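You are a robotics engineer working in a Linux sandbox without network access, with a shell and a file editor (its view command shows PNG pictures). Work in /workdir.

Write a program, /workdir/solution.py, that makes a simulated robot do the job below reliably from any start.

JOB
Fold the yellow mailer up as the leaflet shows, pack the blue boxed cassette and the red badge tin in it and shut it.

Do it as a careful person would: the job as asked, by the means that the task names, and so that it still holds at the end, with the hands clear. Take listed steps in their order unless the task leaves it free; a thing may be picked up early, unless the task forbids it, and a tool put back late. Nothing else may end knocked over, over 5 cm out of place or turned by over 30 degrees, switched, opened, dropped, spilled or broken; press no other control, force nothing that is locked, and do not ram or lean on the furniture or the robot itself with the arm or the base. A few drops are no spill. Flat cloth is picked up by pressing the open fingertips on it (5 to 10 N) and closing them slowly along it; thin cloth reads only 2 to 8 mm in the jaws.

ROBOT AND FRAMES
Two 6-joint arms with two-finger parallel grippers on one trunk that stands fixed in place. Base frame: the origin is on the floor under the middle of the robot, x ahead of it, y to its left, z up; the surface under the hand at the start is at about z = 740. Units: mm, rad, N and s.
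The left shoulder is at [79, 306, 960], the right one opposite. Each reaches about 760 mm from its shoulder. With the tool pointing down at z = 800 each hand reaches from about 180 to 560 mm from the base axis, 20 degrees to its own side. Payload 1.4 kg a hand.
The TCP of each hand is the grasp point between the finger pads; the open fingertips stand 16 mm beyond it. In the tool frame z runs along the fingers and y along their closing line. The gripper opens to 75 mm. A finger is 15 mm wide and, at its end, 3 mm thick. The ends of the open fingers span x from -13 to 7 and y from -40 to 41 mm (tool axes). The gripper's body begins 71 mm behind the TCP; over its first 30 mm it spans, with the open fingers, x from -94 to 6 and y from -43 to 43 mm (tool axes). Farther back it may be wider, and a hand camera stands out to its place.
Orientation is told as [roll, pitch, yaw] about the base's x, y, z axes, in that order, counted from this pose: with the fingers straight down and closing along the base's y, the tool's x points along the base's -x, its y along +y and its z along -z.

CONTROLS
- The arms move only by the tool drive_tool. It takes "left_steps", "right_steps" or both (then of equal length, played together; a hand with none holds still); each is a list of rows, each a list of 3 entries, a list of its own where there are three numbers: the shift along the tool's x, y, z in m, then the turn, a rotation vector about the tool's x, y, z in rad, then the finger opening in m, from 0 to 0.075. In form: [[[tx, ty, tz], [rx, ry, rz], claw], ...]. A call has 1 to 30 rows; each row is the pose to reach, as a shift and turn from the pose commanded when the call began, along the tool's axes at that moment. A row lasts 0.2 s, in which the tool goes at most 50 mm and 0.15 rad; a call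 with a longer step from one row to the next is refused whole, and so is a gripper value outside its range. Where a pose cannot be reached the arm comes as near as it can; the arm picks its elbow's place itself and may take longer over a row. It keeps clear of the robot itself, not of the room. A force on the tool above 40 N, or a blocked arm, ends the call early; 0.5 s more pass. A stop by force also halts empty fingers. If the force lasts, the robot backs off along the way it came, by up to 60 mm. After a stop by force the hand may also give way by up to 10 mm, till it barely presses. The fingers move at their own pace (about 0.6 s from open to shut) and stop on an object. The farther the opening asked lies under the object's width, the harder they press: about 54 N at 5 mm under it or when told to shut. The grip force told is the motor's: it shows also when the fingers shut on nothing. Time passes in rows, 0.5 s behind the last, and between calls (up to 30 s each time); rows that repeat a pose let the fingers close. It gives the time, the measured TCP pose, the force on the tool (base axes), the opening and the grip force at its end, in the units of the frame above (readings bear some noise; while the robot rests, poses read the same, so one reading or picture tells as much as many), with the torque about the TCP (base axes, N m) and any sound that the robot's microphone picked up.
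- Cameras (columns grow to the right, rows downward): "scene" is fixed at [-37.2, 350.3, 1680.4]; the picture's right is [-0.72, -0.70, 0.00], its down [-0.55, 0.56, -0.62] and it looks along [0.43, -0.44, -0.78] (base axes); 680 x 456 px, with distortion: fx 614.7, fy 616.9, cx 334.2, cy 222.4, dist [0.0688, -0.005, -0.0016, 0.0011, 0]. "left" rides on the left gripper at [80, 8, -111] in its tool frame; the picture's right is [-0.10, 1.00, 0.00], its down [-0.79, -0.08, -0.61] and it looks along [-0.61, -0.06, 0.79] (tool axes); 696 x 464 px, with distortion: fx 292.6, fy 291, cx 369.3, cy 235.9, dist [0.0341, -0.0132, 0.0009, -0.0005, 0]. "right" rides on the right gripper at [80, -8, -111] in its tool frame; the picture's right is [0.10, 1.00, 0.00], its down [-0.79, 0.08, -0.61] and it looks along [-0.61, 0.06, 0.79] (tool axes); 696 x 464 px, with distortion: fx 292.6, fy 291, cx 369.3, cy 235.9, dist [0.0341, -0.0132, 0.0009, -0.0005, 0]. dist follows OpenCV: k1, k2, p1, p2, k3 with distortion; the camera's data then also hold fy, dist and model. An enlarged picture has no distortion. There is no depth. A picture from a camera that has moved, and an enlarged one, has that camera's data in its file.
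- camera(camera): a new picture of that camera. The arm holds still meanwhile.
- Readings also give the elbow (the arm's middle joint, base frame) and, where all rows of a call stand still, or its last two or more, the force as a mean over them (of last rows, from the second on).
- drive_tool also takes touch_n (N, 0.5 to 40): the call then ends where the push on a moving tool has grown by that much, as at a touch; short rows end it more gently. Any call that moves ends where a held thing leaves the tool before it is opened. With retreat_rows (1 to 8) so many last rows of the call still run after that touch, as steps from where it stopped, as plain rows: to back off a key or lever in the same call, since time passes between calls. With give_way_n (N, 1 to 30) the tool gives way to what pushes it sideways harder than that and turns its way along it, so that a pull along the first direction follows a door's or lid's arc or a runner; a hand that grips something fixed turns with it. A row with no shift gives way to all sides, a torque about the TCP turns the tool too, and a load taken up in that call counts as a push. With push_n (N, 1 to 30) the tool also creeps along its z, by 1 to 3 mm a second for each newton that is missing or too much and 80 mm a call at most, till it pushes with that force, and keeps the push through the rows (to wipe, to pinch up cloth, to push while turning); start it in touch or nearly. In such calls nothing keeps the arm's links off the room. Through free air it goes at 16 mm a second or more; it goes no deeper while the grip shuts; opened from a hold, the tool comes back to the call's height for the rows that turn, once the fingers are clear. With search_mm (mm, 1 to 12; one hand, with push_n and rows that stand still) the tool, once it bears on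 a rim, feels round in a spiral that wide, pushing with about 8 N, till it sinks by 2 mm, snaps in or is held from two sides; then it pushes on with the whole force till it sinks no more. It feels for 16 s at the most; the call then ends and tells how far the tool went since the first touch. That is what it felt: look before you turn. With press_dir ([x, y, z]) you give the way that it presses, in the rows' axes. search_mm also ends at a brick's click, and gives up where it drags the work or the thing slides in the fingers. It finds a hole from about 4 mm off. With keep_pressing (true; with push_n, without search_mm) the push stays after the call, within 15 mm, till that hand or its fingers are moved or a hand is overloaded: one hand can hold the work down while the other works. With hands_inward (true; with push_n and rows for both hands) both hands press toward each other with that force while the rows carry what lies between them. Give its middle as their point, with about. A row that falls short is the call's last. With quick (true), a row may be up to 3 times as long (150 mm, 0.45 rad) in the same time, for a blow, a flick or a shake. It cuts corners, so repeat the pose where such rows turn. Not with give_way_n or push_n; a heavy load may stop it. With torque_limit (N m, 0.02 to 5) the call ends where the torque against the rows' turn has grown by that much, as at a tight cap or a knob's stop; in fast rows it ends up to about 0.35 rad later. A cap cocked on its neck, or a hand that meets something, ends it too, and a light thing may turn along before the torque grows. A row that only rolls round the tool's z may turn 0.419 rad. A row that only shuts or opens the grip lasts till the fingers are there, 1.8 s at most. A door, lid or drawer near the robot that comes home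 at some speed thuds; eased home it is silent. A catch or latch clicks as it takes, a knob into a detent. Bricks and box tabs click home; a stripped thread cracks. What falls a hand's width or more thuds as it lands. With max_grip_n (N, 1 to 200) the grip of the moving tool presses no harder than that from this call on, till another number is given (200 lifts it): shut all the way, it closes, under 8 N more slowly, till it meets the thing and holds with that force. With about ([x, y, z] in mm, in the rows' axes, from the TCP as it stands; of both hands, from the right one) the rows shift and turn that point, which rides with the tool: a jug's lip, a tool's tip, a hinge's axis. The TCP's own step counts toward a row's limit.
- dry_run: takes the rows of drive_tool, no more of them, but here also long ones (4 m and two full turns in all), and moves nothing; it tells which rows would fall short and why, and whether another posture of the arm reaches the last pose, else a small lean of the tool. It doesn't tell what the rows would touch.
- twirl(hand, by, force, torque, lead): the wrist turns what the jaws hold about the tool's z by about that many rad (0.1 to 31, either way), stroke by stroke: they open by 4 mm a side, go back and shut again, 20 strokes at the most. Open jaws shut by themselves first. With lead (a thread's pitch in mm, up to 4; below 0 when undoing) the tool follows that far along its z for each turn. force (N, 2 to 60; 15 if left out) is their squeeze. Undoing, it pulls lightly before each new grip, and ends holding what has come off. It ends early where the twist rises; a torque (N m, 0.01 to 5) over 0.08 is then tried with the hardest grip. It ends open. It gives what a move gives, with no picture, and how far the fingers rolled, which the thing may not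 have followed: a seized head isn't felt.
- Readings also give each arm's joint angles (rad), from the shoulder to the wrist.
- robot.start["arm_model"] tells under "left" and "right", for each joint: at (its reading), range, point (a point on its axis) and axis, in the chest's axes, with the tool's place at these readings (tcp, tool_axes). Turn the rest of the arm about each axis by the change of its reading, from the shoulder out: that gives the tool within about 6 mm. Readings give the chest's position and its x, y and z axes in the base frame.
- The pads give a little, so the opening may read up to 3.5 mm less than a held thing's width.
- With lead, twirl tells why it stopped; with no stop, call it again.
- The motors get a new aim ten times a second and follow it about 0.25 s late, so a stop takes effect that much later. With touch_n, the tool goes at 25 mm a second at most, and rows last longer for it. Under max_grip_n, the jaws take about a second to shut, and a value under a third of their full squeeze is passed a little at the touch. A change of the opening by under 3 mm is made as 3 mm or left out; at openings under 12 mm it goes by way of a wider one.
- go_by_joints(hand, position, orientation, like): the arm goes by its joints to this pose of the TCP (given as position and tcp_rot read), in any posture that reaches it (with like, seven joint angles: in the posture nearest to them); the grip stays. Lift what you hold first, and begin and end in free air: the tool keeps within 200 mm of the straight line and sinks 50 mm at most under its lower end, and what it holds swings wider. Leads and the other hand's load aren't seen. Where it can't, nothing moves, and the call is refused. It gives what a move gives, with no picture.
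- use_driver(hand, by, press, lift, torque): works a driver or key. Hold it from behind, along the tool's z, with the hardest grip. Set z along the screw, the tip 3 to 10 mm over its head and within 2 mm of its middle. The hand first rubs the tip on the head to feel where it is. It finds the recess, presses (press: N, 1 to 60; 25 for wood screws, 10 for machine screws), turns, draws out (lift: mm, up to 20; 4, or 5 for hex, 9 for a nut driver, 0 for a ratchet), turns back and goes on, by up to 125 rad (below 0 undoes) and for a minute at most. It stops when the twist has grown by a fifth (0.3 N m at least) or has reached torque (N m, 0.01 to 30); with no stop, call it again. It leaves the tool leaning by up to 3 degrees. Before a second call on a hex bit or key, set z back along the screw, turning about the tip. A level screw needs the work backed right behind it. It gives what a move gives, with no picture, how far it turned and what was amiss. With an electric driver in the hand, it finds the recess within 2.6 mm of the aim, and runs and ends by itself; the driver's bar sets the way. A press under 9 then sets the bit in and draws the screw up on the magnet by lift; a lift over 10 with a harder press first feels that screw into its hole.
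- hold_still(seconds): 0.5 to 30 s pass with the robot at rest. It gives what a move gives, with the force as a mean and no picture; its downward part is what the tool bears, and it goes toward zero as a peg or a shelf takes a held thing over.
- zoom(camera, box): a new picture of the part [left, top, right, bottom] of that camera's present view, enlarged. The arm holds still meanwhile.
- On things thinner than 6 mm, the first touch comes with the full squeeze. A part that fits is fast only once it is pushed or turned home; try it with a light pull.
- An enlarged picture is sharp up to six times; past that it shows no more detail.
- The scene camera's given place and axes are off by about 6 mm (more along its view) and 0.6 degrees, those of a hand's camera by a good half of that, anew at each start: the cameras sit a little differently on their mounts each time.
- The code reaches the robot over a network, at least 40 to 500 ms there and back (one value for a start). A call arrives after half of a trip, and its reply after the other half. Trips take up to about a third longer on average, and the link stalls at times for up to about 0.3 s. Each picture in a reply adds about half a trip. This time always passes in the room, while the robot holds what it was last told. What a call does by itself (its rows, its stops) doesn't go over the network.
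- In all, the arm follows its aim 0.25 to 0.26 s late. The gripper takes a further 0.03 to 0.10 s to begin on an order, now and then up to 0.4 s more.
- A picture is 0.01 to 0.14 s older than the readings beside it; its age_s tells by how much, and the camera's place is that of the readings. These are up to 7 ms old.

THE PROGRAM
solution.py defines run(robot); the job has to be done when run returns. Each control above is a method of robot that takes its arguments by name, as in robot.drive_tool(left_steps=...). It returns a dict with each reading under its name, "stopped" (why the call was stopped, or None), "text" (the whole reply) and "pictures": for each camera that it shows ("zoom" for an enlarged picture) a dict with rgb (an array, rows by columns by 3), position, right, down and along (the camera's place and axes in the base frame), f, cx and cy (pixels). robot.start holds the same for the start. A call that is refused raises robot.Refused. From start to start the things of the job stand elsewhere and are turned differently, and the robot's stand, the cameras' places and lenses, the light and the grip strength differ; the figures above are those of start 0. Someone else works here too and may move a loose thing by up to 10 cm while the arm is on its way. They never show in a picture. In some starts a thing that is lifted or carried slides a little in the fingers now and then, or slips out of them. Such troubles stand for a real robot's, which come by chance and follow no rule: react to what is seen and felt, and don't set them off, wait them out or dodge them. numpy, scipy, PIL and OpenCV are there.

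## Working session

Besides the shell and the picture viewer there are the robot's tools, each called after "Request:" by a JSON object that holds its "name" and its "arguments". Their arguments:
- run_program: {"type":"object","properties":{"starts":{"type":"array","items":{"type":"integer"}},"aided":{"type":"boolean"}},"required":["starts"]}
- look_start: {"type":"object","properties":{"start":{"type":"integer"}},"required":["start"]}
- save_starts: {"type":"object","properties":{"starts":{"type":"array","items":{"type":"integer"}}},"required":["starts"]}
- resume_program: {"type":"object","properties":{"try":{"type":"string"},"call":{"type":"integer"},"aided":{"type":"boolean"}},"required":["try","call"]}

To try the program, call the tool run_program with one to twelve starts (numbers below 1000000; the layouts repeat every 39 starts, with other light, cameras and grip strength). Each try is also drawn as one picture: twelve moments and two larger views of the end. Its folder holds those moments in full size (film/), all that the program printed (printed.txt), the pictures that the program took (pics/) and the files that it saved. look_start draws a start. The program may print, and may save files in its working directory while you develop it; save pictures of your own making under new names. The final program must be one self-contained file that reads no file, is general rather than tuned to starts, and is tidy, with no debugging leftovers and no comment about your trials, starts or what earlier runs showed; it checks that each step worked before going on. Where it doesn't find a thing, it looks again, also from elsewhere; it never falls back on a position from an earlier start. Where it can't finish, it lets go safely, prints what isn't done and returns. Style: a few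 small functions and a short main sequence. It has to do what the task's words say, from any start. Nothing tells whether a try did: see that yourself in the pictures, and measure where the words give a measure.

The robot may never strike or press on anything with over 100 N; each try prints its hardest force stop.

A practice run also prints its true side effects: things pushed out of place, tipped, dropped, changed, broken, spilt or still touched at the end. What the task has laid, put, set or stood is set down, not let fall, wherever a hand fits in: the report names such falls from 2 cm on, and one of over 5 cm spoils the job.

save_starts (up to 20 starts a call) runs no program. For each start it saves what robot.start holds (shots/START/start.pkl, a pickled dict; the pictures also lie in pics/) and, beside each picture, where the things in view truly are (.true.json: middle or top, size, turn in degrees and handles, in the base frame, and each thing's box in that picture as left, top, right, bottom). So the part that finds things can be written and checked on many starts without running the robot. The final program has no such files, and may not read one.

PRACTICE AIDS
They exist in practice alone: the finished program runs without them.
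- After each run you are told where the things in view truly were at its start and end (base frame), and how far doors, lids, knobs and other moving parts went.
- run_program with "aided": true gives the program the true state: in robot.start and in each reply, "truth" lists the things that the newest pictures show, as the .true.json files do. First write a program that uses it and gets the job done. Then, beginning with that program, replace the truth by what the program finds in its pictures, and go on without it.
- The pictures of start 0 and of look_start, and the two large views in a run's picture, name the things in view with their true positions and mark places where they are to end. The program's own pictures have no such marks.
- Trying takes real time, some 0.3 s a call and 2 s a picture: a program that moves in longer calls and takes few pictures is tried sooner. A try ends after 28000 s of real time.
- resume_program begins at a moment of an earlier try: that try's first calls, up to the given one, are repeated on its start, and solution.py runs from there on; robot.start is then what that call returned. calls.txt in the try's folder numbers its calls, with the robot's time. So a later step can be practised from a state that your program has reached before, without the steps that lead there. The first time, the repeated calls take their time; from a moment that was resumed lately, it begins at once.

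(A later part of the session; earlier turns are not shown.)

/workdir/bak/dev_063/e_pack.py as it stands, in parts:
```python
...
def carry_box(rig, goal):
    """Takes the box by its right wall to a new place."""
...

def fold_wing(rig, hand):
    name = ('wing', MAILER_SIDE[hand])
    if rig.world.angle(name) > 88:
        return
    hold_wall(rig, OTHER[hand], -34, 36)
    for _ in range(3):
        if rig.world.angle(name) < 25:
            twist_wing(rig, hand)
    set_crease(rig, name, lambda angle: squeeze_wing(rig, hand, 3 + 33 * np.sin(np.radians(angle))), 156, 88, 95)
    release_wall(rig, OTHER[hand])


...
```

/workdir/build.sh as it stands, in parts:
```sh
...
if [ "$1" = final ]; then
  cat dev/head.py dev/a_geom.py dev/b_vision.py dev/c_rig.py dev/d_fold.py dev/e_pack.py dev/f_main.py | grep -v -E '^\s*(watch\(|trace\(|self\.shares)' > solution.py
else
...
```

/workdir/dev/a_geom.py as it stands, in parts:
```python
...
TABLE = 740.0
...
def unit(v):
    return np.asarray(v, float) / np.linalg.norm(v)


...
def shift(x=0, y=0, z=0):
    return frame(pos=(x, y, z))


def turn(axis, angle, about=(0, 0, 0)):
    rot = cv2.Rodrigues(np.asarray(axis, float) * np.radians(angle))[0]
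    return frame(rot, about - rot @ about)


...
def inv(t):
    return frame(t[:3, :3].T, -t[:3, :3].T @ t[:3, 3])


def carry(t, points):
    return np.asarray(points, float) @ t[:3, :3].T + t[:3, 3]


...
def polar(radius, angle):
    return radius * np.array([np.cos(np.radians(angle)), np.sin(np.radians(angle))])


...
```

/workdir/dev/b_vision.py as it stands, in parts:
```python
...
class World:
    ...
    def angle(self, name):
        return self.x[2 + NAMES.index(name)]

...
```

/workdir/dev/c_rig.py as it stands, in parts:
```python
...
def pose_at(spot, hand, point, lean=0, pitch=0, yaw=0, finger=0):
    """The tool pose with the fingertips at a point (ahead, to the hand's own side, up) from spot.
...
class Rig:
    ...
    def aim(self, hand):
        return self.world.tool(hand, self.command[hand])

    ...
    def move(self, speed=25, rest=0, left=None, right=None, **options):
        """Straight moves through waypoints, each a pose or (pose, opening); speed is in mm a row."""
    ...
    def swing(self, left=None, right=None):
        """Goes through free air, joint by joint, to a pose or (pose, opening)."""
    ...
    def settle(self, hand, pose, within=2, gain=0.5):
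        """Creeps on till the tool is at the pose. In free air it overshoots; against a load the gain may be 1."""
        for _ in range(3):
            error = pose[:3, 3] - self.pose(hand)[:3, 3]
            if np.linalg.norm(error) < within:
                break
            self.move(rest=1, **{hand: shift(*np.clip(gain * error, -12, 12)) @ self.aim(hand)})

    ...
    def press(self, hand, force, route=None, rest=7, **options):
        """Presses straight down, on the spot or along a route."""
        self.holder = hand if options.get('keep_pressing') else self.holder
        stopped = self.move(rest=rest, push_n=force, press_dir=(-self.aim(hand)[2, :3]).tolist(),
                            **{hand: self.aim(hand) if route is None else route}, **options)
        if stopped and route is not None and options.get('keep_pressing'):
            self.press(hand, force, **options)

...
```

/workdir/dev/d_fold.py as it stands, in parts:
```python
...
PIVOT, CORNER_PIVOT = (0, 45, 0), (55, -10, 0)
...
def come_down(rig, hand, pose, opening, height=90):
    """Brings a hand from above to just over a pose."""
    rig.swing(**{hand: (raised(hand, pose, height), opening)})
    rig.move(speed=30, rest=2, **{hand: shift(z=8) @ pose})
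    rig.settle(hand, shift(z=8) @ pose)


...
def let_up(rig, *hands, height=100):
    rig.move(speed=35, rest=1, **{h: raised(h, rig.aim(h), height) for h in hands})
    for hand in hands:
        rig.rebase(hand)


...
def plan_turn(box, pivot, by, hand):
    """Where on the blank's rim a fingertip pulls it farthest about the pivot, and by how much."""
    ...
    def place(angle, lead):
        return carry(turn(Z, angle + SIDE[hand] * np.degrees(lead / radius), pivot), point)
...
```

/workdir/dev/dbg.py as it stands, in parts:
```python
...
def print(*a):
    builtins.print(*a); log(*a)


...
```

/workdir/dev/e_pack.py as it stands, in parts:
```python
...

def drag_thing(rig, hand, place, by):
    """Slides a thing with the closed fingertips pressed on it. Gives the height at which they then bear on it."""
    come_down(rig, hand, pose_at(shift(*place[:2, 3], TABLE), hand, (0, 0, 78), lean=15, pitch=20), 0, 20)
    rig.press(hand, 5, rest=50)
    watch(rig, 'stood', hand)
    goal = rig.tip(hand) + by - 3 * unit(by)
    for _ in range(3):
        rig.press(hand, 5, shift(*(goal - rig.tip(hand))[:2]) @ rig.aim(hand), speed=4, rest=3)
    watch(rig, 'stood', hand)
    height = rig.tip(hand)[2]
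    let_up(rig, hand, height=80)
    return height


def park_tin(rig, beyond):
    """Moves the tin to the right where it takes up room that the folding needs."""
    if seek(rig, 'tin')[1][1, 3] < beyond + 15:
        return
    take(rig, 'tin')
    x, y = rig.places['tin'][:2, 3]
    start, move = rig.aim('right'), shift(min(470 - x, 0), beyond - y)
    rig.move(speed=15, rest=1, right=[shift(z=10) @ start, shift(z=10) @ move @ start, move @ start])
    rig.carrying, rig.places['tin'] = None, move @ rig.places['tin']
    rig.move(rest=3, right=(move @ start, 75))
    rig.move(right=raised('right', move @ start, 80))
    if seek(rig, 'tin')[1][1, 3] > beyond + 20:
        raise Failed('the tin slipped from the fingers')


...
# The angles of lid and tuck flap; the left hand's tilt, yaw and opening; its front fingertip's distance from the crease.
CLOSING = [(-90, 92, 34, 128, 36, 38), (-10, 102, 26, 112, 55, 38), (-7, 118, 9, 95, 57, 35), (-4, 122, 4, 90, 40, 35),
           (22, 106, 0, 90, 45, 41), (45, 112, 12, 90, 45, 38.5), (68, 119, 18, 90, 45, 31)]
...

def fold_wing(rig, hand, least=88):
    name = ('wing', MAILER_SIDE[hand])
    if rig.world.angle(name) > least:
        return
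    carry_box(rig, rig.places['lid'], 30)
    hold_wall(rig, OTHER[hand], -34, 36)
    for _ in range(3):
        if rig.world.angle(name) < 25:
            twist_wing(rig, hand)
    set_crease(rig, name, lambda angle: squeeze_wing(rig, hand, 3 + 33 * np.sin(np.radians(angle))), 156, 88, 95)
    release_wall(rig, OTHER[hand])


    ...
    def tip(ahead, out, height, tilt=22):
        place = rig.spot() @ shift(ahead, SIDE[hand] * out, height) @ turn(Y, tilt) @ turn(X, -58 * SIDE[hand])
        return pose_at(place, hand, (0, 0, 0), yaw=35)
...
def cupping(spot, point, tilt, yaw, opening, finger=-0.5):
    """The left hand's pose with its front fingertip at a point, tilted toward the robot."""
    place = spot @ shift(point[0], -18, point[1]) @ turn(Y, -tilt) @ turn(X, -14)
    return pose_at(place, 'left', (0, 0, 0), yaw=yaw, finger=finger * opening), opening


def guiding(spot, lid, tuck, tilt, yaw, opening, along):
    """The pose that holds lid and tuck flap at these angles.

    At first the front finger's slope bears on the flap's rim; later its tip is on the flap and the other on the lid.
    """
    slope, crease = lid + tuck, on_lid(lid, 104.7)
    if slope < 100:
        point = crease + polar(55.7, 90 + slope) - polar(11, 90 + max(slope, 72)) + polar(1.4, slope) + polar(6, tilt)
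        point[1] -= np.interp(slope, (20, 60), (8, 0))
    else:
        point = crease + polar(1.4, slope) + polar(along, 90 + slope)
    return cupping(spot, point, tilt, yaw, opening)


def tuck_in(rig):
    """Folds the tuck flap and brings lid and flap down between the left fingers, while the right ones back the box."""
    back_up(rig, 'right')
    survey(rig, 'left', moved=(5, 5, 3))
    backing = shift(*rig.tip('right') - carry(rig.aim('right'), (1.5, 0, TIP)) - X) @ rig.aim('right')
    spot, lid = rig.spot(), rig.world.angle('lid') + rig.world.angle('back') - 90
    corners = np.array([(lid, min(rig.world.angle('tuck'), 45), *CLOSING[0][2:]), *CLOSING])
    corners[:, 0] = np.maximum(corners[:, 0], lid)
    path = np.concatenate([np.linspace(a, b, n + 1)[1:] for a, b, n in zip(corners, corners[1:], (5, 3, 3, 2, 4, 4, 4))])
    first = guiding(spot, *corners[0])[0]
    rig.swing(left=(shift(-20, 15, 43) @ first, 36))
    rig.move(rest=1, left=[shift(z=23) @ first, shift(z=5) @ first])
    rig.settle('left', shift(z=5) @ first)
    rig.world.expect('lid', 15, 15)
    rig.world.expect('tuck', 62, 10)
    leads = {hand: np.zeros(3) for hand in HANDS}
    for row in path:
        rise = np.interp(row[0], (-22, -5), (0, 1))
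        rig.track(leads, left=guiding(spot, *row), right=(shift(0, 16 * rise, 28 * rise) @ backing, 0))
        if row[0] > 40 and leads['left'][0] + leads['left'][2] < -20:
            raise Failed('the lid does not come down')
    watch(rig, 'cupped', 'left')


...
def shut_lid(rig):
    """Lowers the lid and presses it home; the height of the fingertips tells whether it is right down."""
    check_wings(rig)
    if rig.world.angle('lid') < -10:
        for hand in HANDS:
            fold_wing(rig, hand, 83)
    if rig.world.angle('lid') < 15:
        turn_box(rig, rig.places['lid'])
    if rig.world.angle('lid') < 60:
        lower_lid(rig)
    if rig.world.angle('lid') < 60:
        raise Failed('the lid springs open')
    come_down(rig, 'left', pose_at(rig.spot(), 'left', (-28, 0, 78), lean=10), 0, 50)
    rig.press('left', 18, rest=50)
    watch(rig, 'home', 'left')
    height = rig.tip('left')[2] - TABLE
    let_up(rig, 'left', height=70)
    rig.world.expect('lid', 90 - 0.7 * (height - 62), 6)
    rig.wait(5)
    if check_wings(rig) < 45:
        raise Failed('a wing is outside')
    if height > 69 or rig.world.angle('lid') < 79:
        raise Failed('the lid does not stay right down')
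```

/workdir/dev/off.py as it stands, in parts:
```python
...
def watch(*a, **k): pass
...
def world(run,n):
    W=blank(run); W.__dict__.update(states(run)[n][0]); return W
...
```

View /tmp/o.jpg

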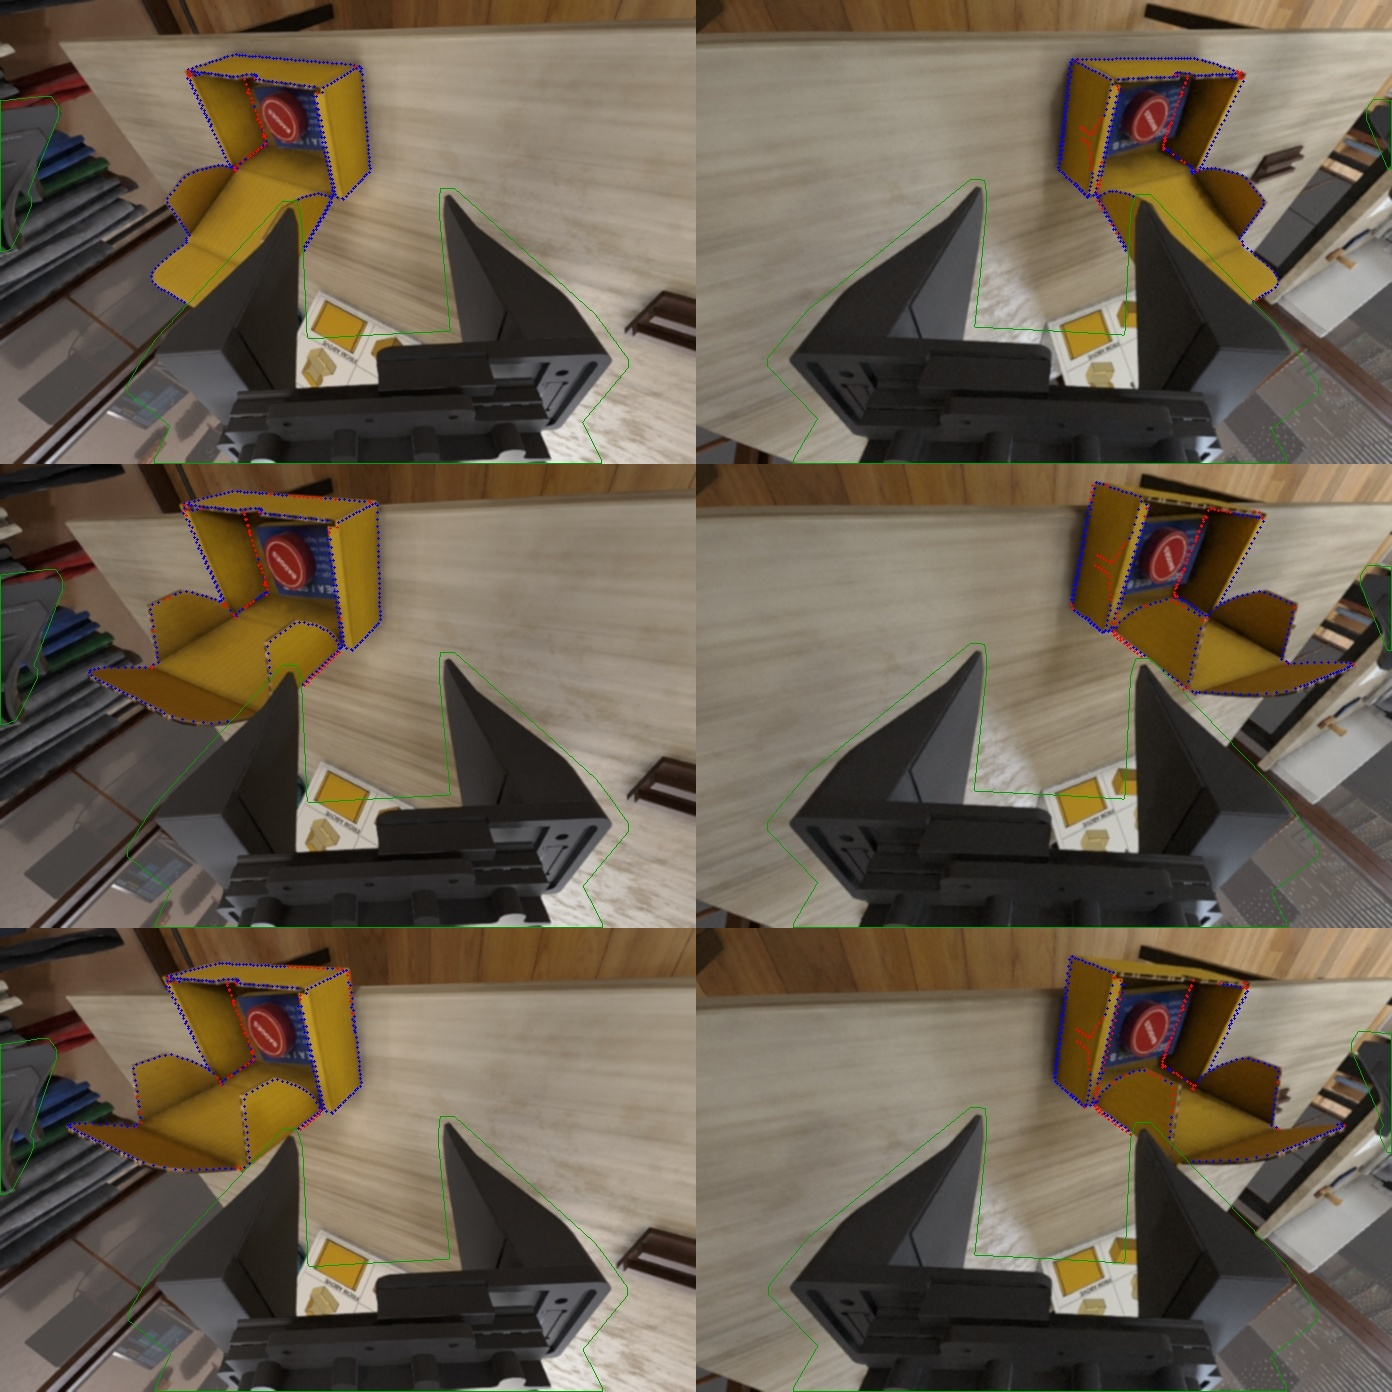

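```bash
cd /workdir && python3 - <<'E'
s=open('dev/e_pack.py').read()
s=s.replace("""        point = crease + polar(55.7, 90 + slope) - polar(11, 90 + max(slope, 72)) + polar(1.4, slope) + polar(6, tilt)
        point[1] -= np.interp(slope, (20, 60), (8, 0))
    else:
        point = crease + polar(1.4, slope) + polar(along, 90 + slope)
    return cupping(spot, point, tilt, yaw, opening)""","""        point = polar(55.7, 90 + slope) - polar(55.7 - along, 90 + max(slope, 72)) + polar(6, tilt)
    else:
        point = polar(along, 90 + slope)
    return cupping(spot, crease + polar(1.4, slope) + point, tilt, yaw, opening)""")
s=s.replace("CLOSING = [(-90, 92, 34, 128, 36, 38), (-10, 102, 26, 112, 55, 38), (-7, 118, 9, 95, 57, 35)","CLOSING = [(-90, 92, 34, 128, 36, 35), (-10, 102, 26, 112, 55, 39), (-7, 118, 9, 95, 57, 35)")
s=s.replace("""    rig.swing(left=(shift(-20, 15, 43) @ first, 36))
    rig.move(rest=1, left=[shift(z=23) @ first, shift(z=5) @ first])
    rig.settle('left', shift(z=5) @ first)""","""    rig.swing(left=(shift(-20, 15, 38) @ first, 36))
    rig.move(left=shift(z=15) @ first)
    rig.settle('left', shift(z=15) @ first)""")
s=s.replace("fold_wing(rig, hand, 83)","fold_wing(rig, hand)").replace("def fold_wing(rig, hand, least=88):","def fold_wing(rig, hand):").replace("if rig.world.angle(name) > least:\n        return\n    carry_box(rig, rig.places['lid'], 30)","if rig.world.angle(name) > 88:\n        return\n    carry_box(rig, rig.places['lid'], 30)")
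open('dev/e_pack.py','w').write(s)
E
grep -n "least" dev/e_pack.py; ./lg 071:95 "injected drop" 200 | sed -n 1,60p
```

```text
[579] PROBLEM injected drop bring:1988 < lay_cassette_down:1407 < g:1993 < put_cassette:1439 < pack:1466 t=1057.7
 [580] row 29 (left hand): the force on the tool changed by as much as was asked; the commanded pose now lies on the row's line, as far along as the tool got | 
[588] look lr [85] 0s box [384 3 -90] err [7 4 1]
[590] packed? cassette 0.7 flat (([434.5, 0.6]), ([-59.2])) ([413.0, 6.0, 801.0], -132.0, 55)
[593] look l [89] 0s box [386 3 -90] err [9 4 1]
[595] packed? cassette 0.7 flat (([435.7, 0.7]), ([-59.4])) ([413.0, 6.0, 801.0], -132.0, 55)
[598] look l [87] 0s box [386 3 -90] err [9 4 1]
[605] stood l tips [57 -7 72 57 -7 72] lead [-8 7 10] F [-3 3 7] gap 0.0 lid=-33 ('blu', [428.0, 5.0, 801.0], -146.0, 24) ('red', [411.0, -396.0, 749.0], 176.0, 0)
[609] stood l tips [-2 -9 31 -2 -9 31] lead [1 12 51] F [-3 -1 10] gap 0.0 ('blu', [389.0, 23.0, 782.0], -122.0, 37) ('red', [411.0, -396.0, 749.0], 176.0, 0)
[613] packed? cassette 0.8 flat (([403.9, 22.5]), ([-34.1])) ([390.0, 29.0, 783.0], -123.0, 37)
[616] look l [87] 0s box [395 9 -92] err [8 3 0]
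[623] stood l tips [10 4 41 10 4 41] lead [-1 11 42] F [-1 -1 8] gap 0.0 ('blu', [396.0, 34.0, 782.0], -118.0, 37) ('red', [411.0, -396.0, 749.0], 176.0, 0)
[627] stood l tips [18 -10 29 18 -10 29] lead [-0 11 54] F [-2 -1 8] gap 0.0 ('blu', [399.0, 38.0, 782.0], -115.0, 36) ('red', [411.0, -396.0, 749.0], 176.0, 0)
[631] packed? cassette 0.79 flat (([410.3, 38.1]), ([-26.5])) ([399.0, 43.0, 782.0], -115.0, 36)
[634] look l [85] 0s box [405 23 -86] err [7 2 -0]
[641] stood l tips [6 5 45 6 5 45] lead [-1 11 38] F [-3 0 9] gap 0.0 ('blu', [399.0, 43.0, 782.0], -115.0, 36) ('red', [411.0, -396.0, 749.0], 176.0, 0)
[645] stood l tips [16 -12 33 16 -12 33] lead [-0 13 50] F [-2 -2 8] gap 0.0 ('blu', [405.0, 47.0, 782.0], -114.0, 36) ('red', [411.0, -396.0, 749.0], 176.0, 0)
[647] PROBLEM the cassette does not lie flat in the box pack:1478 t=1195.5
[655] look lr [81] 0s box [416 34 -85] err [12 3 1]
[657] packed? cassette 0.72 flat (([421.9, 52.9]), ([-51.8])) ([405.0, 52.0, 782.0], -114.0, 36)
[660] look l [85] 0s box [412 35 -86] err [8 4 0]
[662] packed? cassette 0.72 flat (([422.2, 53.7]), ([-53.3])) ([405.0, 52.0, 782.0], -114.0, 36)
[665] look l [85] 0s box [412 34 -85] err [8 3 1]
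[671] stood l tips [12 8 50 12 8 50] lead [-1 11 33] F [-4 0 8] gap 0.0 ('blu', [406.0, 52.0, 782.0], -112.0, 36) ('red', [411.0, -396.0, 749.0], 176.0, 0)
[675] stood l tips [-10 -10 32 -10 -10 32] lead [0 9 52] F [-2 -1 8] gap 0.0 ('blu', [406.0, 52.0, 782.0], -112.0, 36) ('red', [411.0, -396.0, 749.0], 176.0, 0)
[679] packed? cassette 0.75 flat (([425.5, 49.6]), ([-48.7])) ([405.0, 55.0, 782.0], -113.0, 36)
[682] look l [88] 0s box [411 37 -87] err [7 3 -1]
[688] stood l tips [15 2 47 15 2 47] lead [-0 11 37] F [-4 1 9] gap 0.0 ('blu', [405.0, 54.0, 782.0], -113.0, 36) ('red', [411.0, -396.0, 749.0], 176.0, 0)
[692] stood l tips [-9 -10 31 -9 -10 31] lead [-1 14 53] F [1 -3 7] gap 0.0 ('blu', [405.0, 55.0, 782.0], -113.0, 36) ('red', [411.0, -396.0, 749.0], 176.0, 0)
[696] packed? cassette 0.78 flat (([415 , 52.3]), ([-24.1])) ([406.0, 60.0, 782.0], -114.0, 36)
[699] look l [88] 0s box [411 42 -88] err [7 2 0]
[705] stood l tips [5 -1 42 5 -1 42] lead [-1 12 42] F [-5 1 8] gap 0.0 ('blu', [406.0, 60.0, 782.0], -114.0, 36) ('red', [411.0, -396.0, 749.0], 176.0, 0)
[709] stood l tips [-9 -11 25 -9 -11 25] lead [0 13 59] F [-2 -2 8] gap 0.0 ('blu', [410.0, 67.0, 782.0], -115.0, 36) ('red', [411.0, -396.0, 749.0], 176.0, 0)
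[711] STEP packing the tin t=1318.4
[714] seek tin 0.88 flat (([424.9, -393.4]), ([0])) ([411.0, -396.0, 749.0], 176.0, 0)
[718] closer tin 0.87 (([424.1, -391.7]), ([0])) ([411.0, -396.0, 749.0], 176.0, 0)
[723] grasped r tips [15 -452 3 -21 -420 4] lead [0 0 -1] F [-0 -0 2] gap 48.8 ('blu', [410.0, 71.0, 782.0], -115.0, 36) ('red', [412.0, -396.0, 749.0], 176.0, 0)
[730] stood r tips [18 -9 37 -30 -9 38] lead [6 9 -6] F [-3 -4 6] gap 48.5 ('blu', [413.0, 78.0, 783.0], -114.0, 37) ('red', [401.0, 24.0, 780.0], -141.0, 2)
[735] packed? tin 0.87 flat (([404.7, 21.9]), ([0])) ([398.0, 12.0, 761.0], -142.0, 25)
[738] look r [75, 22] 0s box [416 55 -88] err [6 0 1]
[744] stood r tips [-18 -34 34 -18 -34 34] lead [5 -1 49] F [-3 -3 8] gap 0.0 ('blu', [410.0, 79.0, 782.0], -107.0, 36) ('red', [398.0, 12.0, 761.0], -144.0, 25)
[748] stood r tips [-2 -5 9 -2 -5 9] lead [-0 -4 74] F [-1 -0 6] gap 0.0 ('blu', [424.0, 94.0, 784.0], -89.0, 39) ('red', [405.0, 12.0, 752.0], -147.0, 0)
[752] packed? tin 0.84 flat (([411.7, 18.2]), ([0])) ([404.0, 8.0, 752.0], -142.0, 0)
[755] look r [74, 15] 1s box [417 57 -88] err [7 2 1]
[761] stood r tips [-12 -39 25 -12 -39 25] lead [4 -1 59] F [-2 -1 8] gap 0.0 ('blu', [424.0, 88.0, 782.0], -89.0, 37) ('red', [405.0, 9.0, 752.0], -142.0, 0)
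[765] stood r tips [6 -4 26 6 -4 26] lead [-9 3 58] F [6 -1 9] gap 0.0 ('blu', [426.0, 108.0, 789.0], -89.0, 49) ('red', [424.0, 40.0, 752.0], -146.0, 0)
[769] packed? tin 0.8 flat (([431.3, 50.7]), ([0])) ([424.0, 40.0, 752.0], -146.0, 0)
[772] look r [73, 29] 0s box [418 57 -88] err [8 2 1]
[772] STEP moving the box to the middle t=1435.1
[778] look l [82] 0s box [418 56 -88] err [9 4 -0]
[786] look lr [78, 78] 1s box [388 0 -90] err [13 3 1]
[786] STEP bending the left wing t=1456.9
[791] look l [84] 0s box [388 -1 -89] err [13 4 1]
[797] twisted l tips [68 66 114 68 72 114] lead [-0 3 -1] F [-4 5 -1] gap 5.9 innR=94 winL=94
[801] look lr [68, 68, 69, 70] 5s box [387 -2 -91] err [10 3 0] winL 51/50
[809] squeezed l tips [64 38 114 79 38 106] lead [2 -2 0] F [1 2 2] gap 16.3 lid=-30 innR=94 winL=162
[813] look lr [69, 69, 69, 70] 4s box [386 -3 -91] err [8 2 0] winL 99
[817] STEP bending the right wing t=1535.5
[825] look r [70, 29] 0s box [390 -1 -91] err [7 3 0]
[831] twisted r tips [69 -73 115 70 -68 114] lead [-1 -1 -1] F [-4 -5 -1] gap 5.5 winR=94
```

```bash
cd /workdir && python3 - <<'E'
s=open('dev/e_pack.py').read()
old=s[s.index("def drag_thing"):s.index("def park_tin")]
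new='''def drag_thing(rig, hand, place, by):
    """Slides a thing with the closed fingertips pressed on its middle. Gives the height at which they met it."""
    come_down(rig, hand, pose_at(shift(*place[:2, 3], TABLE), hand, (0, 0, 78), lean=15, pitch=20), 0, 20)
    rig.press(hand, 5, rest=50)
    watch(rig, 'stood', hand)
    goal = rig.tip(hand) + by - 3 * unit(by)
    for _ in range(3):
        rig.press(hand, 5, shift(*(goal - rig.tip(hand))[:2]) @ rig.aim(hand), speed=4, rest=3)
    watch(rig, 'stood', hand)
    let_up(rig, hand, height=80)
    return goal[2]


'''
open('dev/e_pack.py','w').write(s.replace(old,new))
E
grep -n -B6 -A6 "FORCE 40" runs/071_start87/log.txt | cut -c1-170; ./lg 071:93 "STEP lifting the ends" 150 | head -48; sed -n 140,215p dev/d_fold.py
```

```text
33-[128] look r [95] 0s box [ 335.  -88. -127.] err [11. -4. -0.]
34-[132] turn -52.9 at [-72.  247.3  -1.4]
35-[142] look r [87] 0s box [360. -64. 182.] err [14. -4. -1.]
36-[147] look r [83] 0s box [354. -61. 182.] err [ 8. -2. -1.]
37-[157] look r [79, 82] 0s box [351. -50. 183.] err [ 7. -0. -0.] front 16/15
38-[160] look r [80, 8] 0s box [351. -49. 183.] err [7. 1. 0.]
39:   [166] row 6 (right hand): FORCE 40 N  | 
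40-[170] look r [84] 0s box [349. -56. 184.] err [ 8. -0. -0.] front 22/22
41-[173] look r [92] 0s box [348. -59. 184.] err [ 7. -3.  0.]
42-[183] look r [93] 0s box [347. -71. 184.] err [ 7. -4.  0.] tuck 12/12
43-[186] look r [91] 0s box [347. -72. 184.] err [ 7. -5.  0.]
44-[197] look r [91] 0s box [338. -77. 187.] err [ 9. -3. -0.] tuck 30/33
45-[197] STEP raising the back wall t=288.6
[364] STEP lifting the ends t=539.3
[370] look r [92] 0s box [322 -133 -87] err [-0 3 -0]
[376] look r [92] 0s box [328 -122 -87] err [-1 3 -0]
[379] turn -30.9 at [147.7 56 -1.4]
[388] look r [97] 0s box [321 -106 -107] err [5 0 -1]
[392] turn -36.4 at [109.2 114.3 -1.4]
[402] look r [96] 0s box [321 -74 -129] err [6 2 -1]
[407] look r [96] 0s box [333 -85 -129] err [2 4 -1]
[412] turn -51.2 at [-72 247.4 -1.4]
[422] look r [97] 0s box [357 -62 191] err [6 2 -0]
[425] turn -10.9 at [-72 247.4 -1.4]
[433] look r [88] 0s box [368 -60 182] err [7 1 -1]
[438] look r [95] 0s box [361 -59 183] err [1 1 -0]
[448] look r [96] 0s box [359 -48 183] err [-1 1 -0] front 8/7
[451] look r [94] 0s box [359 -45 183] err [-1 4 0]
[462] look r [91] 0s box [359 -42 183] err [-0 1 -0] front 23/25
[465] look r [89] 0s box [359 -41 183] err [0 2 -0]
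[476] look r [93] 0s box [366 -52 179] err [-4 1 0] tuck 8/7
[479] look r [93] 0s box [367 -53 179] err [-3 0 0]
[490] look r [91] 0s box [364 -58 180] err [-2 1 -0] tuck 27/27
[490] STEP raising the back wall t=742.1
[496] look r [93] 0s box [365 -61 179] err [-1 2 -1]
[508] bent r tips [-26 -6 31 -26 -6 31] lead [11 1 -3] F [-4 -6 5] gap 0.0 back=152 lid=-53 tuck=16 beR=-49 beL=-49
[514] look lr [91] 0s box [370 -59 180] err [4 5 -0] back 85/86 lid -28/-28 tuck 20/21 beR -15/-25! beL -25/-25
[514] STEP raising the front wall t=806.1
[520] look l [91] 0s box [365 -58 180] err [-1 6 -0] beR -15/-25!
[530] bent l tips [-30 10 29 -30 10 29] lead [15 -6 -1] F [-4 9 7] gap 0.0 front=145 feR=-24 beR=-25 feL=-24
[537] look lr [87] 0s box [367 -65 179] err [1 1 -1] front 89/86 feR -15/-11 beR -15/-25! feL -12/-11
[537] STEP turning the mailer t=861.0
[548] look lr [92] 0s box [379 -81 -92] err [-0 2 -1] back 78 feR -11/-11 beR -25/-25
[548] STEP turning in the left ears t=884.8
[555] look l [95] 0s box [384 -72 -92] err [-1 2 -1]
[560] bent l tips [-36 47 20 -36 47 20] lead [1 0 -0] F [4 -0 -2] gap 0.0 front=77 feL=163
[563] look l [86] 0s box [388 -73 -93] err [-0 -1 -1] front 84/77! feL 102/98
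[570] bent l tips [37 48 20 37 48 20] lead [1 1 -0] F [-1 -0 -2] gap 0.0 front=77 feL=98 beL=154
[573] look l [86] 0s box [394 -73 -92] err [6 -1 -0] front 83/77! beL 91/92
[577] STEP turning in the right ears t=959.7
[582] look r [84] 0s box [391 -79 -93] err [0 3 -1] front 83/77!
[588] bent r tips [-36 -46 20 -36 -46 20] lead [-0 1 1] F [3 -1 -2] gap 0.0 feR=158 feL=97
[591] look r [92] 0s box [393 -79 -92] err [0 4 0] feR 97/94
[598] bent r tips [35 -48 19 35 -48 19] lead [3 -0 -0] F [-0 0 1] gap 0.0 beR=158 feL=97
[601] look r [87] 0s box [399 -82 -94] err [7 3 -1] beR 97/93
[605] STEP rolling the right wall t=1031.9
[622] nipped l tips [5 78 7 5 81 7] lead [-12 -1 -15] F [-6 3 18] gap 2.5 front=88 back=93 feL=91
[623] look r [84] 0s box [400 -85 -93] err [-1 2 -1] front 88/88 back 93/93 feL 88/91
[630] over r tips [-13 -69 79 -13 -69 79] lead [1 0 -1] F [-2 -2 5] gap 0.0 back=86 outR=90 topR=3 innR=46
[633] ironed r tips [-13 -36 48 -13 -36 48] lead [1 -18 20] F [-2 -14 30] gap 0.0 back=86 feR=100 outR=91 topR=94 innR=14
[638] raised r tips [2 -80 47 2 -53 74] lead [-5 2 -1] F [-0 -2 -5] gap 38.6 back=84 beR=92 outR=90 topR=54
        if hand == holder and np.linalg.norm((rig.tip(hand) - pivot)[:2]) < 40:
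            move = drag_blank(rig, hand, off) if distance >= 18 else turn_blank(rig, OTHER[hand], by)
            follow(rig, move, OTHER[hand])
            continue
        if holder:
            let_up(rig, holder, height=70)
        stand_back(rig, OTHER[hand])
        hold_down(rig, hand, touching(hand, pivot), 0, 7, 70)
        survey(rig, OTHER[hand])
        holder = hand
    raise Failed('the blank does not follow the fingers')


def is_at(rig, goal, within=(20, 8)):
    return all(np.less(apart(rig.world.box(), goal), within))


def turn_box(rig, goal):
    """Takes the mailer by its upright front wall to a new place."""
    if is_at(rig, goal):
        return
    now, tilt = rig.world.box(), 90 - rig.world.angle('front')
    out, height = polar(42, 90 - tilt)
    grip = pose_at(now @ turn(Z, 180), 'right', (-35, -54 - out, height), lean=-tilt)
    stand_back(rig, 'left', out=350)
    come_down(rig, 'right', grip, 40, 200)
    rig.move(rest=6, max_grip_n=30, right=(grip, 0))
    by, middle = rotvec(goal @ inv(now))[2], now[:3, 3]
    moves = [shift(*(goal[:3, 3] - middle) * part + 2 * Z) @ turn(Z, by * part, middle) for part in np.linspace(0, 1, 7)]
    rig.move(speed=15, rest=1, right=[m @ grip for m in moves] + [goal @ inv(now) @ grip])
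    rig.move(rest=3, right=(rig.aim('right'), 40))
    rig.move(right=raised('right', rig.aim('right'), 100))
    follow(rig, goal @ inv(now), *HANDS)
    if not is_at(rig, goal, (30, 10)):
        raise Failed('the mailer slipped from the fingers')


def pinch_up(rig, name, ahead, roll=50):
    """Gives a flat flap a first bend: one fingertip presses inside its crease, the other lifts its edge."""
    hand, world = 'right', rig.world
    _, crease, axis, outline = PANELS[name]
    outward = np.cross(Z, axis)
    width = (outline @ outward[:2]).max() - crease @ outward

    def pinch(angle, opening):
        spot = rig.spot()
        inside = carry(inv(spot) @ world.box(), crease - 8 * outward)[1] * SIDE[hand]
        return pose_at(spot, hand, (ahead, inside, HALF_CARD), lean=-np.sign(inside) * angle,
                       finger=-np.sign(inside) * opening / 2)
    rig.swing(**{hand: (raised(hand, pinch(-2.4, 75), 60), 75)})
    survey(rig, hand, moved=(2, 2, 0.5))
    come_down(rig, hand, pinch(-2.4, 75), 75, 25)
    lag = rig.aim(hand) @ inv(pinch(-2.4, 75))
    rig.press(hand, 20, rest=8)
    rig.move(rest=8, max_grip_n=14, **{hand: (lag @ pinch(-2.4, width + 8), width - 12)})
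    rig.press(hand, 20, [lag @ pinch(a, width + 8) for a in (-1.8, -1.2, -0.6, 0, 0.5, 1, 2, 3, 5, 8)], rest=0)
    rig.press(hand, 20, [lag @ pinch(a, width + 6) for a in np.linspace(14, roll, 7)], rest=0)
    rig.move(rest=3, **{hand: (shift(z=10) @ lag @ pinch(roll, 75), 75)})
    rig.move(**{hand: [shift(z=45) @ lag @ pinch(roll / 2, 75), raised(hand, lag @ pinch(0, 75), 80)]})
    rig.rebase(hand)
    world.expect(name, max(20, world.angle(name)), 10)
    survey(rig, hand)


def lift_flaps(rig, goal, flaps):
    """With the blank at a place, gives flaps (name: how far ahead they are pinched) a first bend."""
    for name, ahead in flaps.items():
        for _ in range(5):
            if rig.world.angle(name) > 18:
                break
            if not is_at(rig, goal, (30, 10)):
                slide_blank(rig, goal)
            stand_back(rig, 'left', out=400 if ('inner', 1) in flaps else 300)
            pinch_up(rig, name, ahead)
        if rig.world.angle(name) <= 18:
            raise Failed('a flap does not come up')
```

```bash
cd /workdir && sed -n 1,75p runs/071_start93/log.txt | cut -c1-130 | sed -n 8,75p
```

```text
[9] calibrated [-0.1  0.1 -0.2  0.   0.3 -4.8 -3.3  2.9  2.1 -0.3 -0.1 -0. ] [-0.8 -0.  -0.3  0.4 -1.   4.6 -2.5 -0.1 -2.3  0.   0
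[9] STEP making room t=15.3
[12] seek cassette 0.96 upright (array([391.4, 271.2]), array([0.3])) ([392.0, 268.0, 783.0], -90.0, 90)
[15] seek tin 0.92 flat (array([ 365.6, -368.2]), array([0.])) ([368.0, -374.0, 749.0], -173.0, 0)
[18] seek tin 0.93 flat (array([ 369.8, -373.2]), array([0.])) ([368.0, -374.0, 749.0], -173.0, 0)
[21] seek tin 0.93 flat (array([ 369.4, -375.2]), array([0.])) ([368.0, -374.0, 749.0], -173.0, 0)
[25] closer tin 0.89 (array([ 368.6, -371.6]), array([0.])) ([368.0, -374.0, 749.0], -173.0, 0)
[30] grasped r tips [-171. -210.    4. -183. -163.    4.] lead [ 1. -1. -2.] F [-1.  1.  2.] gap 48.2  ('blu', [392.0, 268.0, 783.
[36] seek tin 0.92 flat (array([ 373.5, -416.7]), array([0.])) ([370.0, -414.0, 749.0], -174.0, 0)
[39] look lr [93] 0s box [ 406. -120.   36.] err [-0.  2. -0.]
[39] STEP lifting the side strips t=56.1
[44] look r [91] 0s box [ 405. -119.   36.] err [-1.  3. -0.]
[50] look r [94] 0s box [ 333. -148.   33.] err [ 1.  3. -1.]
[56] look r [94] 0s box [ 320. -140.   34.] err [-2.  4.  0.]
[60] turn -27.6 at [  -6.6 -114.1   -1.4]
[69] look r [93] 0s box [ 310. -130.   19.] err [ 4.  1. -1.]
[73] turn -12.1 at [  -6.6 -114.1   -1.4]
[81] look r [97] 0s box [ 310. -130.   19.] err [ 4.  1. -0.]
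[85] turn -12.1 at [  -6.7 -114.1   -1.4]
[93] look r [96] 0s box [ 310. -130.   18.] err [ 5.  1. -1.]
[96] turn -12.0 at [  -6.6 -114.1   -1.4]
[104] look r [96] 0s box [ 309. -130.   18.] err [ 4.  1. -1.]
[108] turn -12.1 at [  -6.6 -114.1   -1.4]
[116] look r [96] 0s box [ 310. -129.   18.] err [ 4.  2. -1.]
[120] turn -12.1 at [  -6.6 -114.1   -1.4]
[128] look r [96] 0s box [ 310. -130.   18.] err [ 5.  1. -1.]
[132] turn -12.0 at [  -6.6 -114.1   -1.4]
[140] look r [97] 0s box [ 311. -129.   18.] err [ 6.  2. -1.]
[143] turn -12.0 at [  -6.6 -114.1   -1.4]
[151] look r [95] 0s box [ 308. -129.   18.] err [ 3.  2. -1.]
[155] turn -12.1 at [  -6.6 -114.1   -1.4]
[163] look r [94] 0s box [ 308. -129.   18.] err [ 3.  2. -1.]
[167] turn -12.0 at [  -6.6 -114.1   -1.4]
[175] look r [96] 0s box [ 310. -129.   18.] err [ 5.  2. -1.]
[179] turn -12.0 at [  -6.6 -114.1   -1.4]
[187] look r [96] 0s box [ 310. -129.   18.] err [ 5.  2. -1.]
[191] turn -12.0 at [  -6.6 -114.1   -1.4]
[199] look r [94] 0s box [ 311. -129.   18.] err [ 6.  2. -1.]
[203] turn -11.9 at [  -6.6 -114.1   -1.4]
[211] look r [96] 0s box [ 307. -127.   18.] err [ 2.  4. -1.]
[215] turn -12.0 at [  -6.6 -114.1   -1.4]
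[223] look r [95] 0s box [ 310. -129.   18.] err [ 5.  2. -1.]
[227] turn -12.0 at [  -6.6 -114.1   -1.4]
[235] look r [96] 0s box [ 310. -129.   18.] err [ 5.  1. -1.]
[235] PROBLEM the blank does not follow the fingers slide_blank:934 < lift_flaps:995 t=343.2
[243] look lr [94] 0s box [ 306. -127.   19.] err [ 1.  2. -0.]
[249] look r [96] 0s box [ 306. -127.   19.] err [ 1.  2. -0.]
[253] turn -12.1 at [  -6.6 -114.1   -1.4]
[261] look r [97] 0s box [ 306. -123.   13.] err [ 4.  1. -1.]
[271] look r [96] 0s box [ 303. -122.   13.] err [ 1.  2. -1.]
[276] look r [93] 0s box [ 361. -160.   11.] err [ 3.  2. -0.]
[281] look r [94] 0s box [ 378. -163.   11.] err [1. 3. 0.]
[286] turn -90.0 at [134.2 -74.9  -1.4]
[298] look r [94] 0s box [343. -96. -71.] err [ 3.  0. -1.]
[305] look r [93] 0s box [340. -93. -70.] err [ 0.  2. -0.]
[309] look r [93] 0s box [ 337. -127.  -71.] err [ 3.  2. -1.]
[313] turn -19.1 at [198.2  53.3  -1.4]
[321] look r [95] 0s box [ 326. -123.  -86.] err [ 5.  0. -0.]
[326] look r [86] 0s box [ 320. -120.  -86.] err [-1.  2.  0.]
[337] look r [94] 0s box [ 318. -125.  -84.] err [ 2.  1. -1.] innR 15/16
[340] look r [94] 0s box [ 318. -125.  -84.] err [ 2.  1. -1.]
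[350] look r [94] 0s box [ 322. -133.  -86.] err [0. 3. 1.] innR 41/41
[353] look r [89] 0s box [ 324. -132.  -87.] err [2. 4. 0.]
[364] look r [93] 0s box [ 321. -131.  -87.] err [-1.  4. -0.] innL 18/19
[364] STEP lifting the ends t=539.3
[370] look r [92] 0s box [ 322. -133.  -87.] err [-0.  3. -0.]
[376] look r [92] 0s box [ 328. -122.  -87.] err [-1.  3. -0.]
[379] turn -30.9 at [147.7  56.   -1.4]
```

```bash
cd /workdir && cat > /tmp/t9.py <<'E'
exec(open('/workdir/dev/off.py').read())
for gx,gy in ((330,-110),(380,-150)):
  goal=shift(gx,gy,741.4)@turn(Z,-90)
  for yaw in (0,8,14,18,24,30,36,45,55,70,85):
    s=f'{gx} {yaw}:'
    for P in (PIVOT,CORNER_PIVOT):
      for dx in (0,-15,35):
        tgt=carry(goal,PIVOT)+(dx,0,0)
        box=turn(Z,yaw); box=shift(*(tgt-carry(box,P)))@box
        try:
            p,r,by=plan_turn(box,tgt,-90-yaw,'right'); q=carry(inv(box),p); s+=f' ({q[0]:.0f},{q[1]:.0f}){by:.0f}'
        except Failed: s+=' --'
      s+=' |'
    print(s)
E
python3 /tmp/t9.py; grep -h -A1 " turn " runs/06[2349]*/log.txt runs/071*/log.txt | grep -v "^--" | awk '/ turn /{t=$3} /look/{print t}' | awk '{if ($1<0) $1=-$1; if ($1<14) n++; m++} END{print n,m}'
```

```text
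330 0: (134,-80)-65 (134,-80)-60 (134,-80)-75 | (13,-120)-10 -- (-7,-114)-15 |
330 8: (134,-75)-76 (134,-80)-71 (134,-80)-82 | (13,-120)-16 (13,-120)-11 (-7,-114)-22 |
330 14: (134,-80)-81 (134,-80)-75 (134,-80)-87 | (-7,-114)-12 (13,-120)-17 (-7,-114)-29 |
330 18: (134,-80)-84 (134,-80)-78 (134,-75)-96 | (-7,-114)-18 (13,-119)-18 (-7,-114)-30 |
330 24: (134,-80)-89 (134,-80)-82 (134,-80)-95 | (-7,-114)-25 (-7,-114)-13 (-7,-114)-38 |
330 30: -- -- -- | (-7,-114)-27 (-7,-114)-20 (-7,-114)-47 |
330 36: -- -- (-148,-56)-7 | (-7,-114)-35 (-7,-114)-28 (-7,-114)-49 |
330 45: (-159,-55)-8 -- (-159,-55)-15 | (-7,-114)-45 (-7,-114)-38 (-7,-114)-60 |
330 55: (-164,-55)-16 (-178,-54)-8 (-164,-55)-24 | (-7,-114)-56 (-7,-114)-48 (-7,-114)-64 |
330 70: (-148,-56)-36 (-159,-55)-27 (-148,-56)-44 | (-7,-114)-71 (-7,-114)-62 (-7,-114)-80 |
330 85: (-148,-56)-49 (-174,-55)-39 (-148,-56)-58 | (-7,-114)-78 (-7,-114)-78 (-7,-114)-97 |
380 0: (134,-80)-75 (134,-80)-75 (134,-80)-75 | (-7,-114)-15 (-7,-114)-15 (-7,-114)-15 |
380 8: (134,-80)-82 (134,-80)-82 (134,-80)-82 | (-7,-114)-22 (-7,-114)-22 (-7,-114)-22 |
380 14: (134,-80)-87 (134,-80)-87 -- | (-7,-114)-29 (-7,-114)-29 (-7,-114)-29 |
380 18: (134,-75)-96 (134,-75)-96 -- | (-7,-114)-30 (-7,-114)-30 (-7,-114)-30 |
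380 24: (134,-80)-95 (134,-80)-95 -- | (-7,-114)-38 (-7,-114)-38 (-7,-114)-38 |
380 30: -- -- -- | (-7,-114)-47 (-7,-114)-47 (-7,-114)-47 |
380 36: (-148,-56)-7 (-148,-56)-7 (-148,-56)-7 | (-7,-114)-49 (-7,-114)-49 (-7,-114)-49 |
380 45: (-159,-55)-15 (-159,-55)-15 (-159,-55)-15 | (-7,-114)-60 (-7,-114)-60 (-7,-114)-60 |
380 55: (-164,-55)-24 (-164,-55)-24 (-164,-55)-24 | (-7,-114)-64 (-7,-114)-64 (-7,-114)-64 |
380 70: (-148,-56)-44 (-148,-56)-44 (-148,-56)-44 | (-7,-114)-80 (-7,-114)-80 (-7,-114)-80 |
380 85: (-148,-56)-58 (-148,-56)-58 (-148,-56)-58 | (-7,-114)-97 (-7,-114)-97 (-7,-114)-97 |
36 311
```

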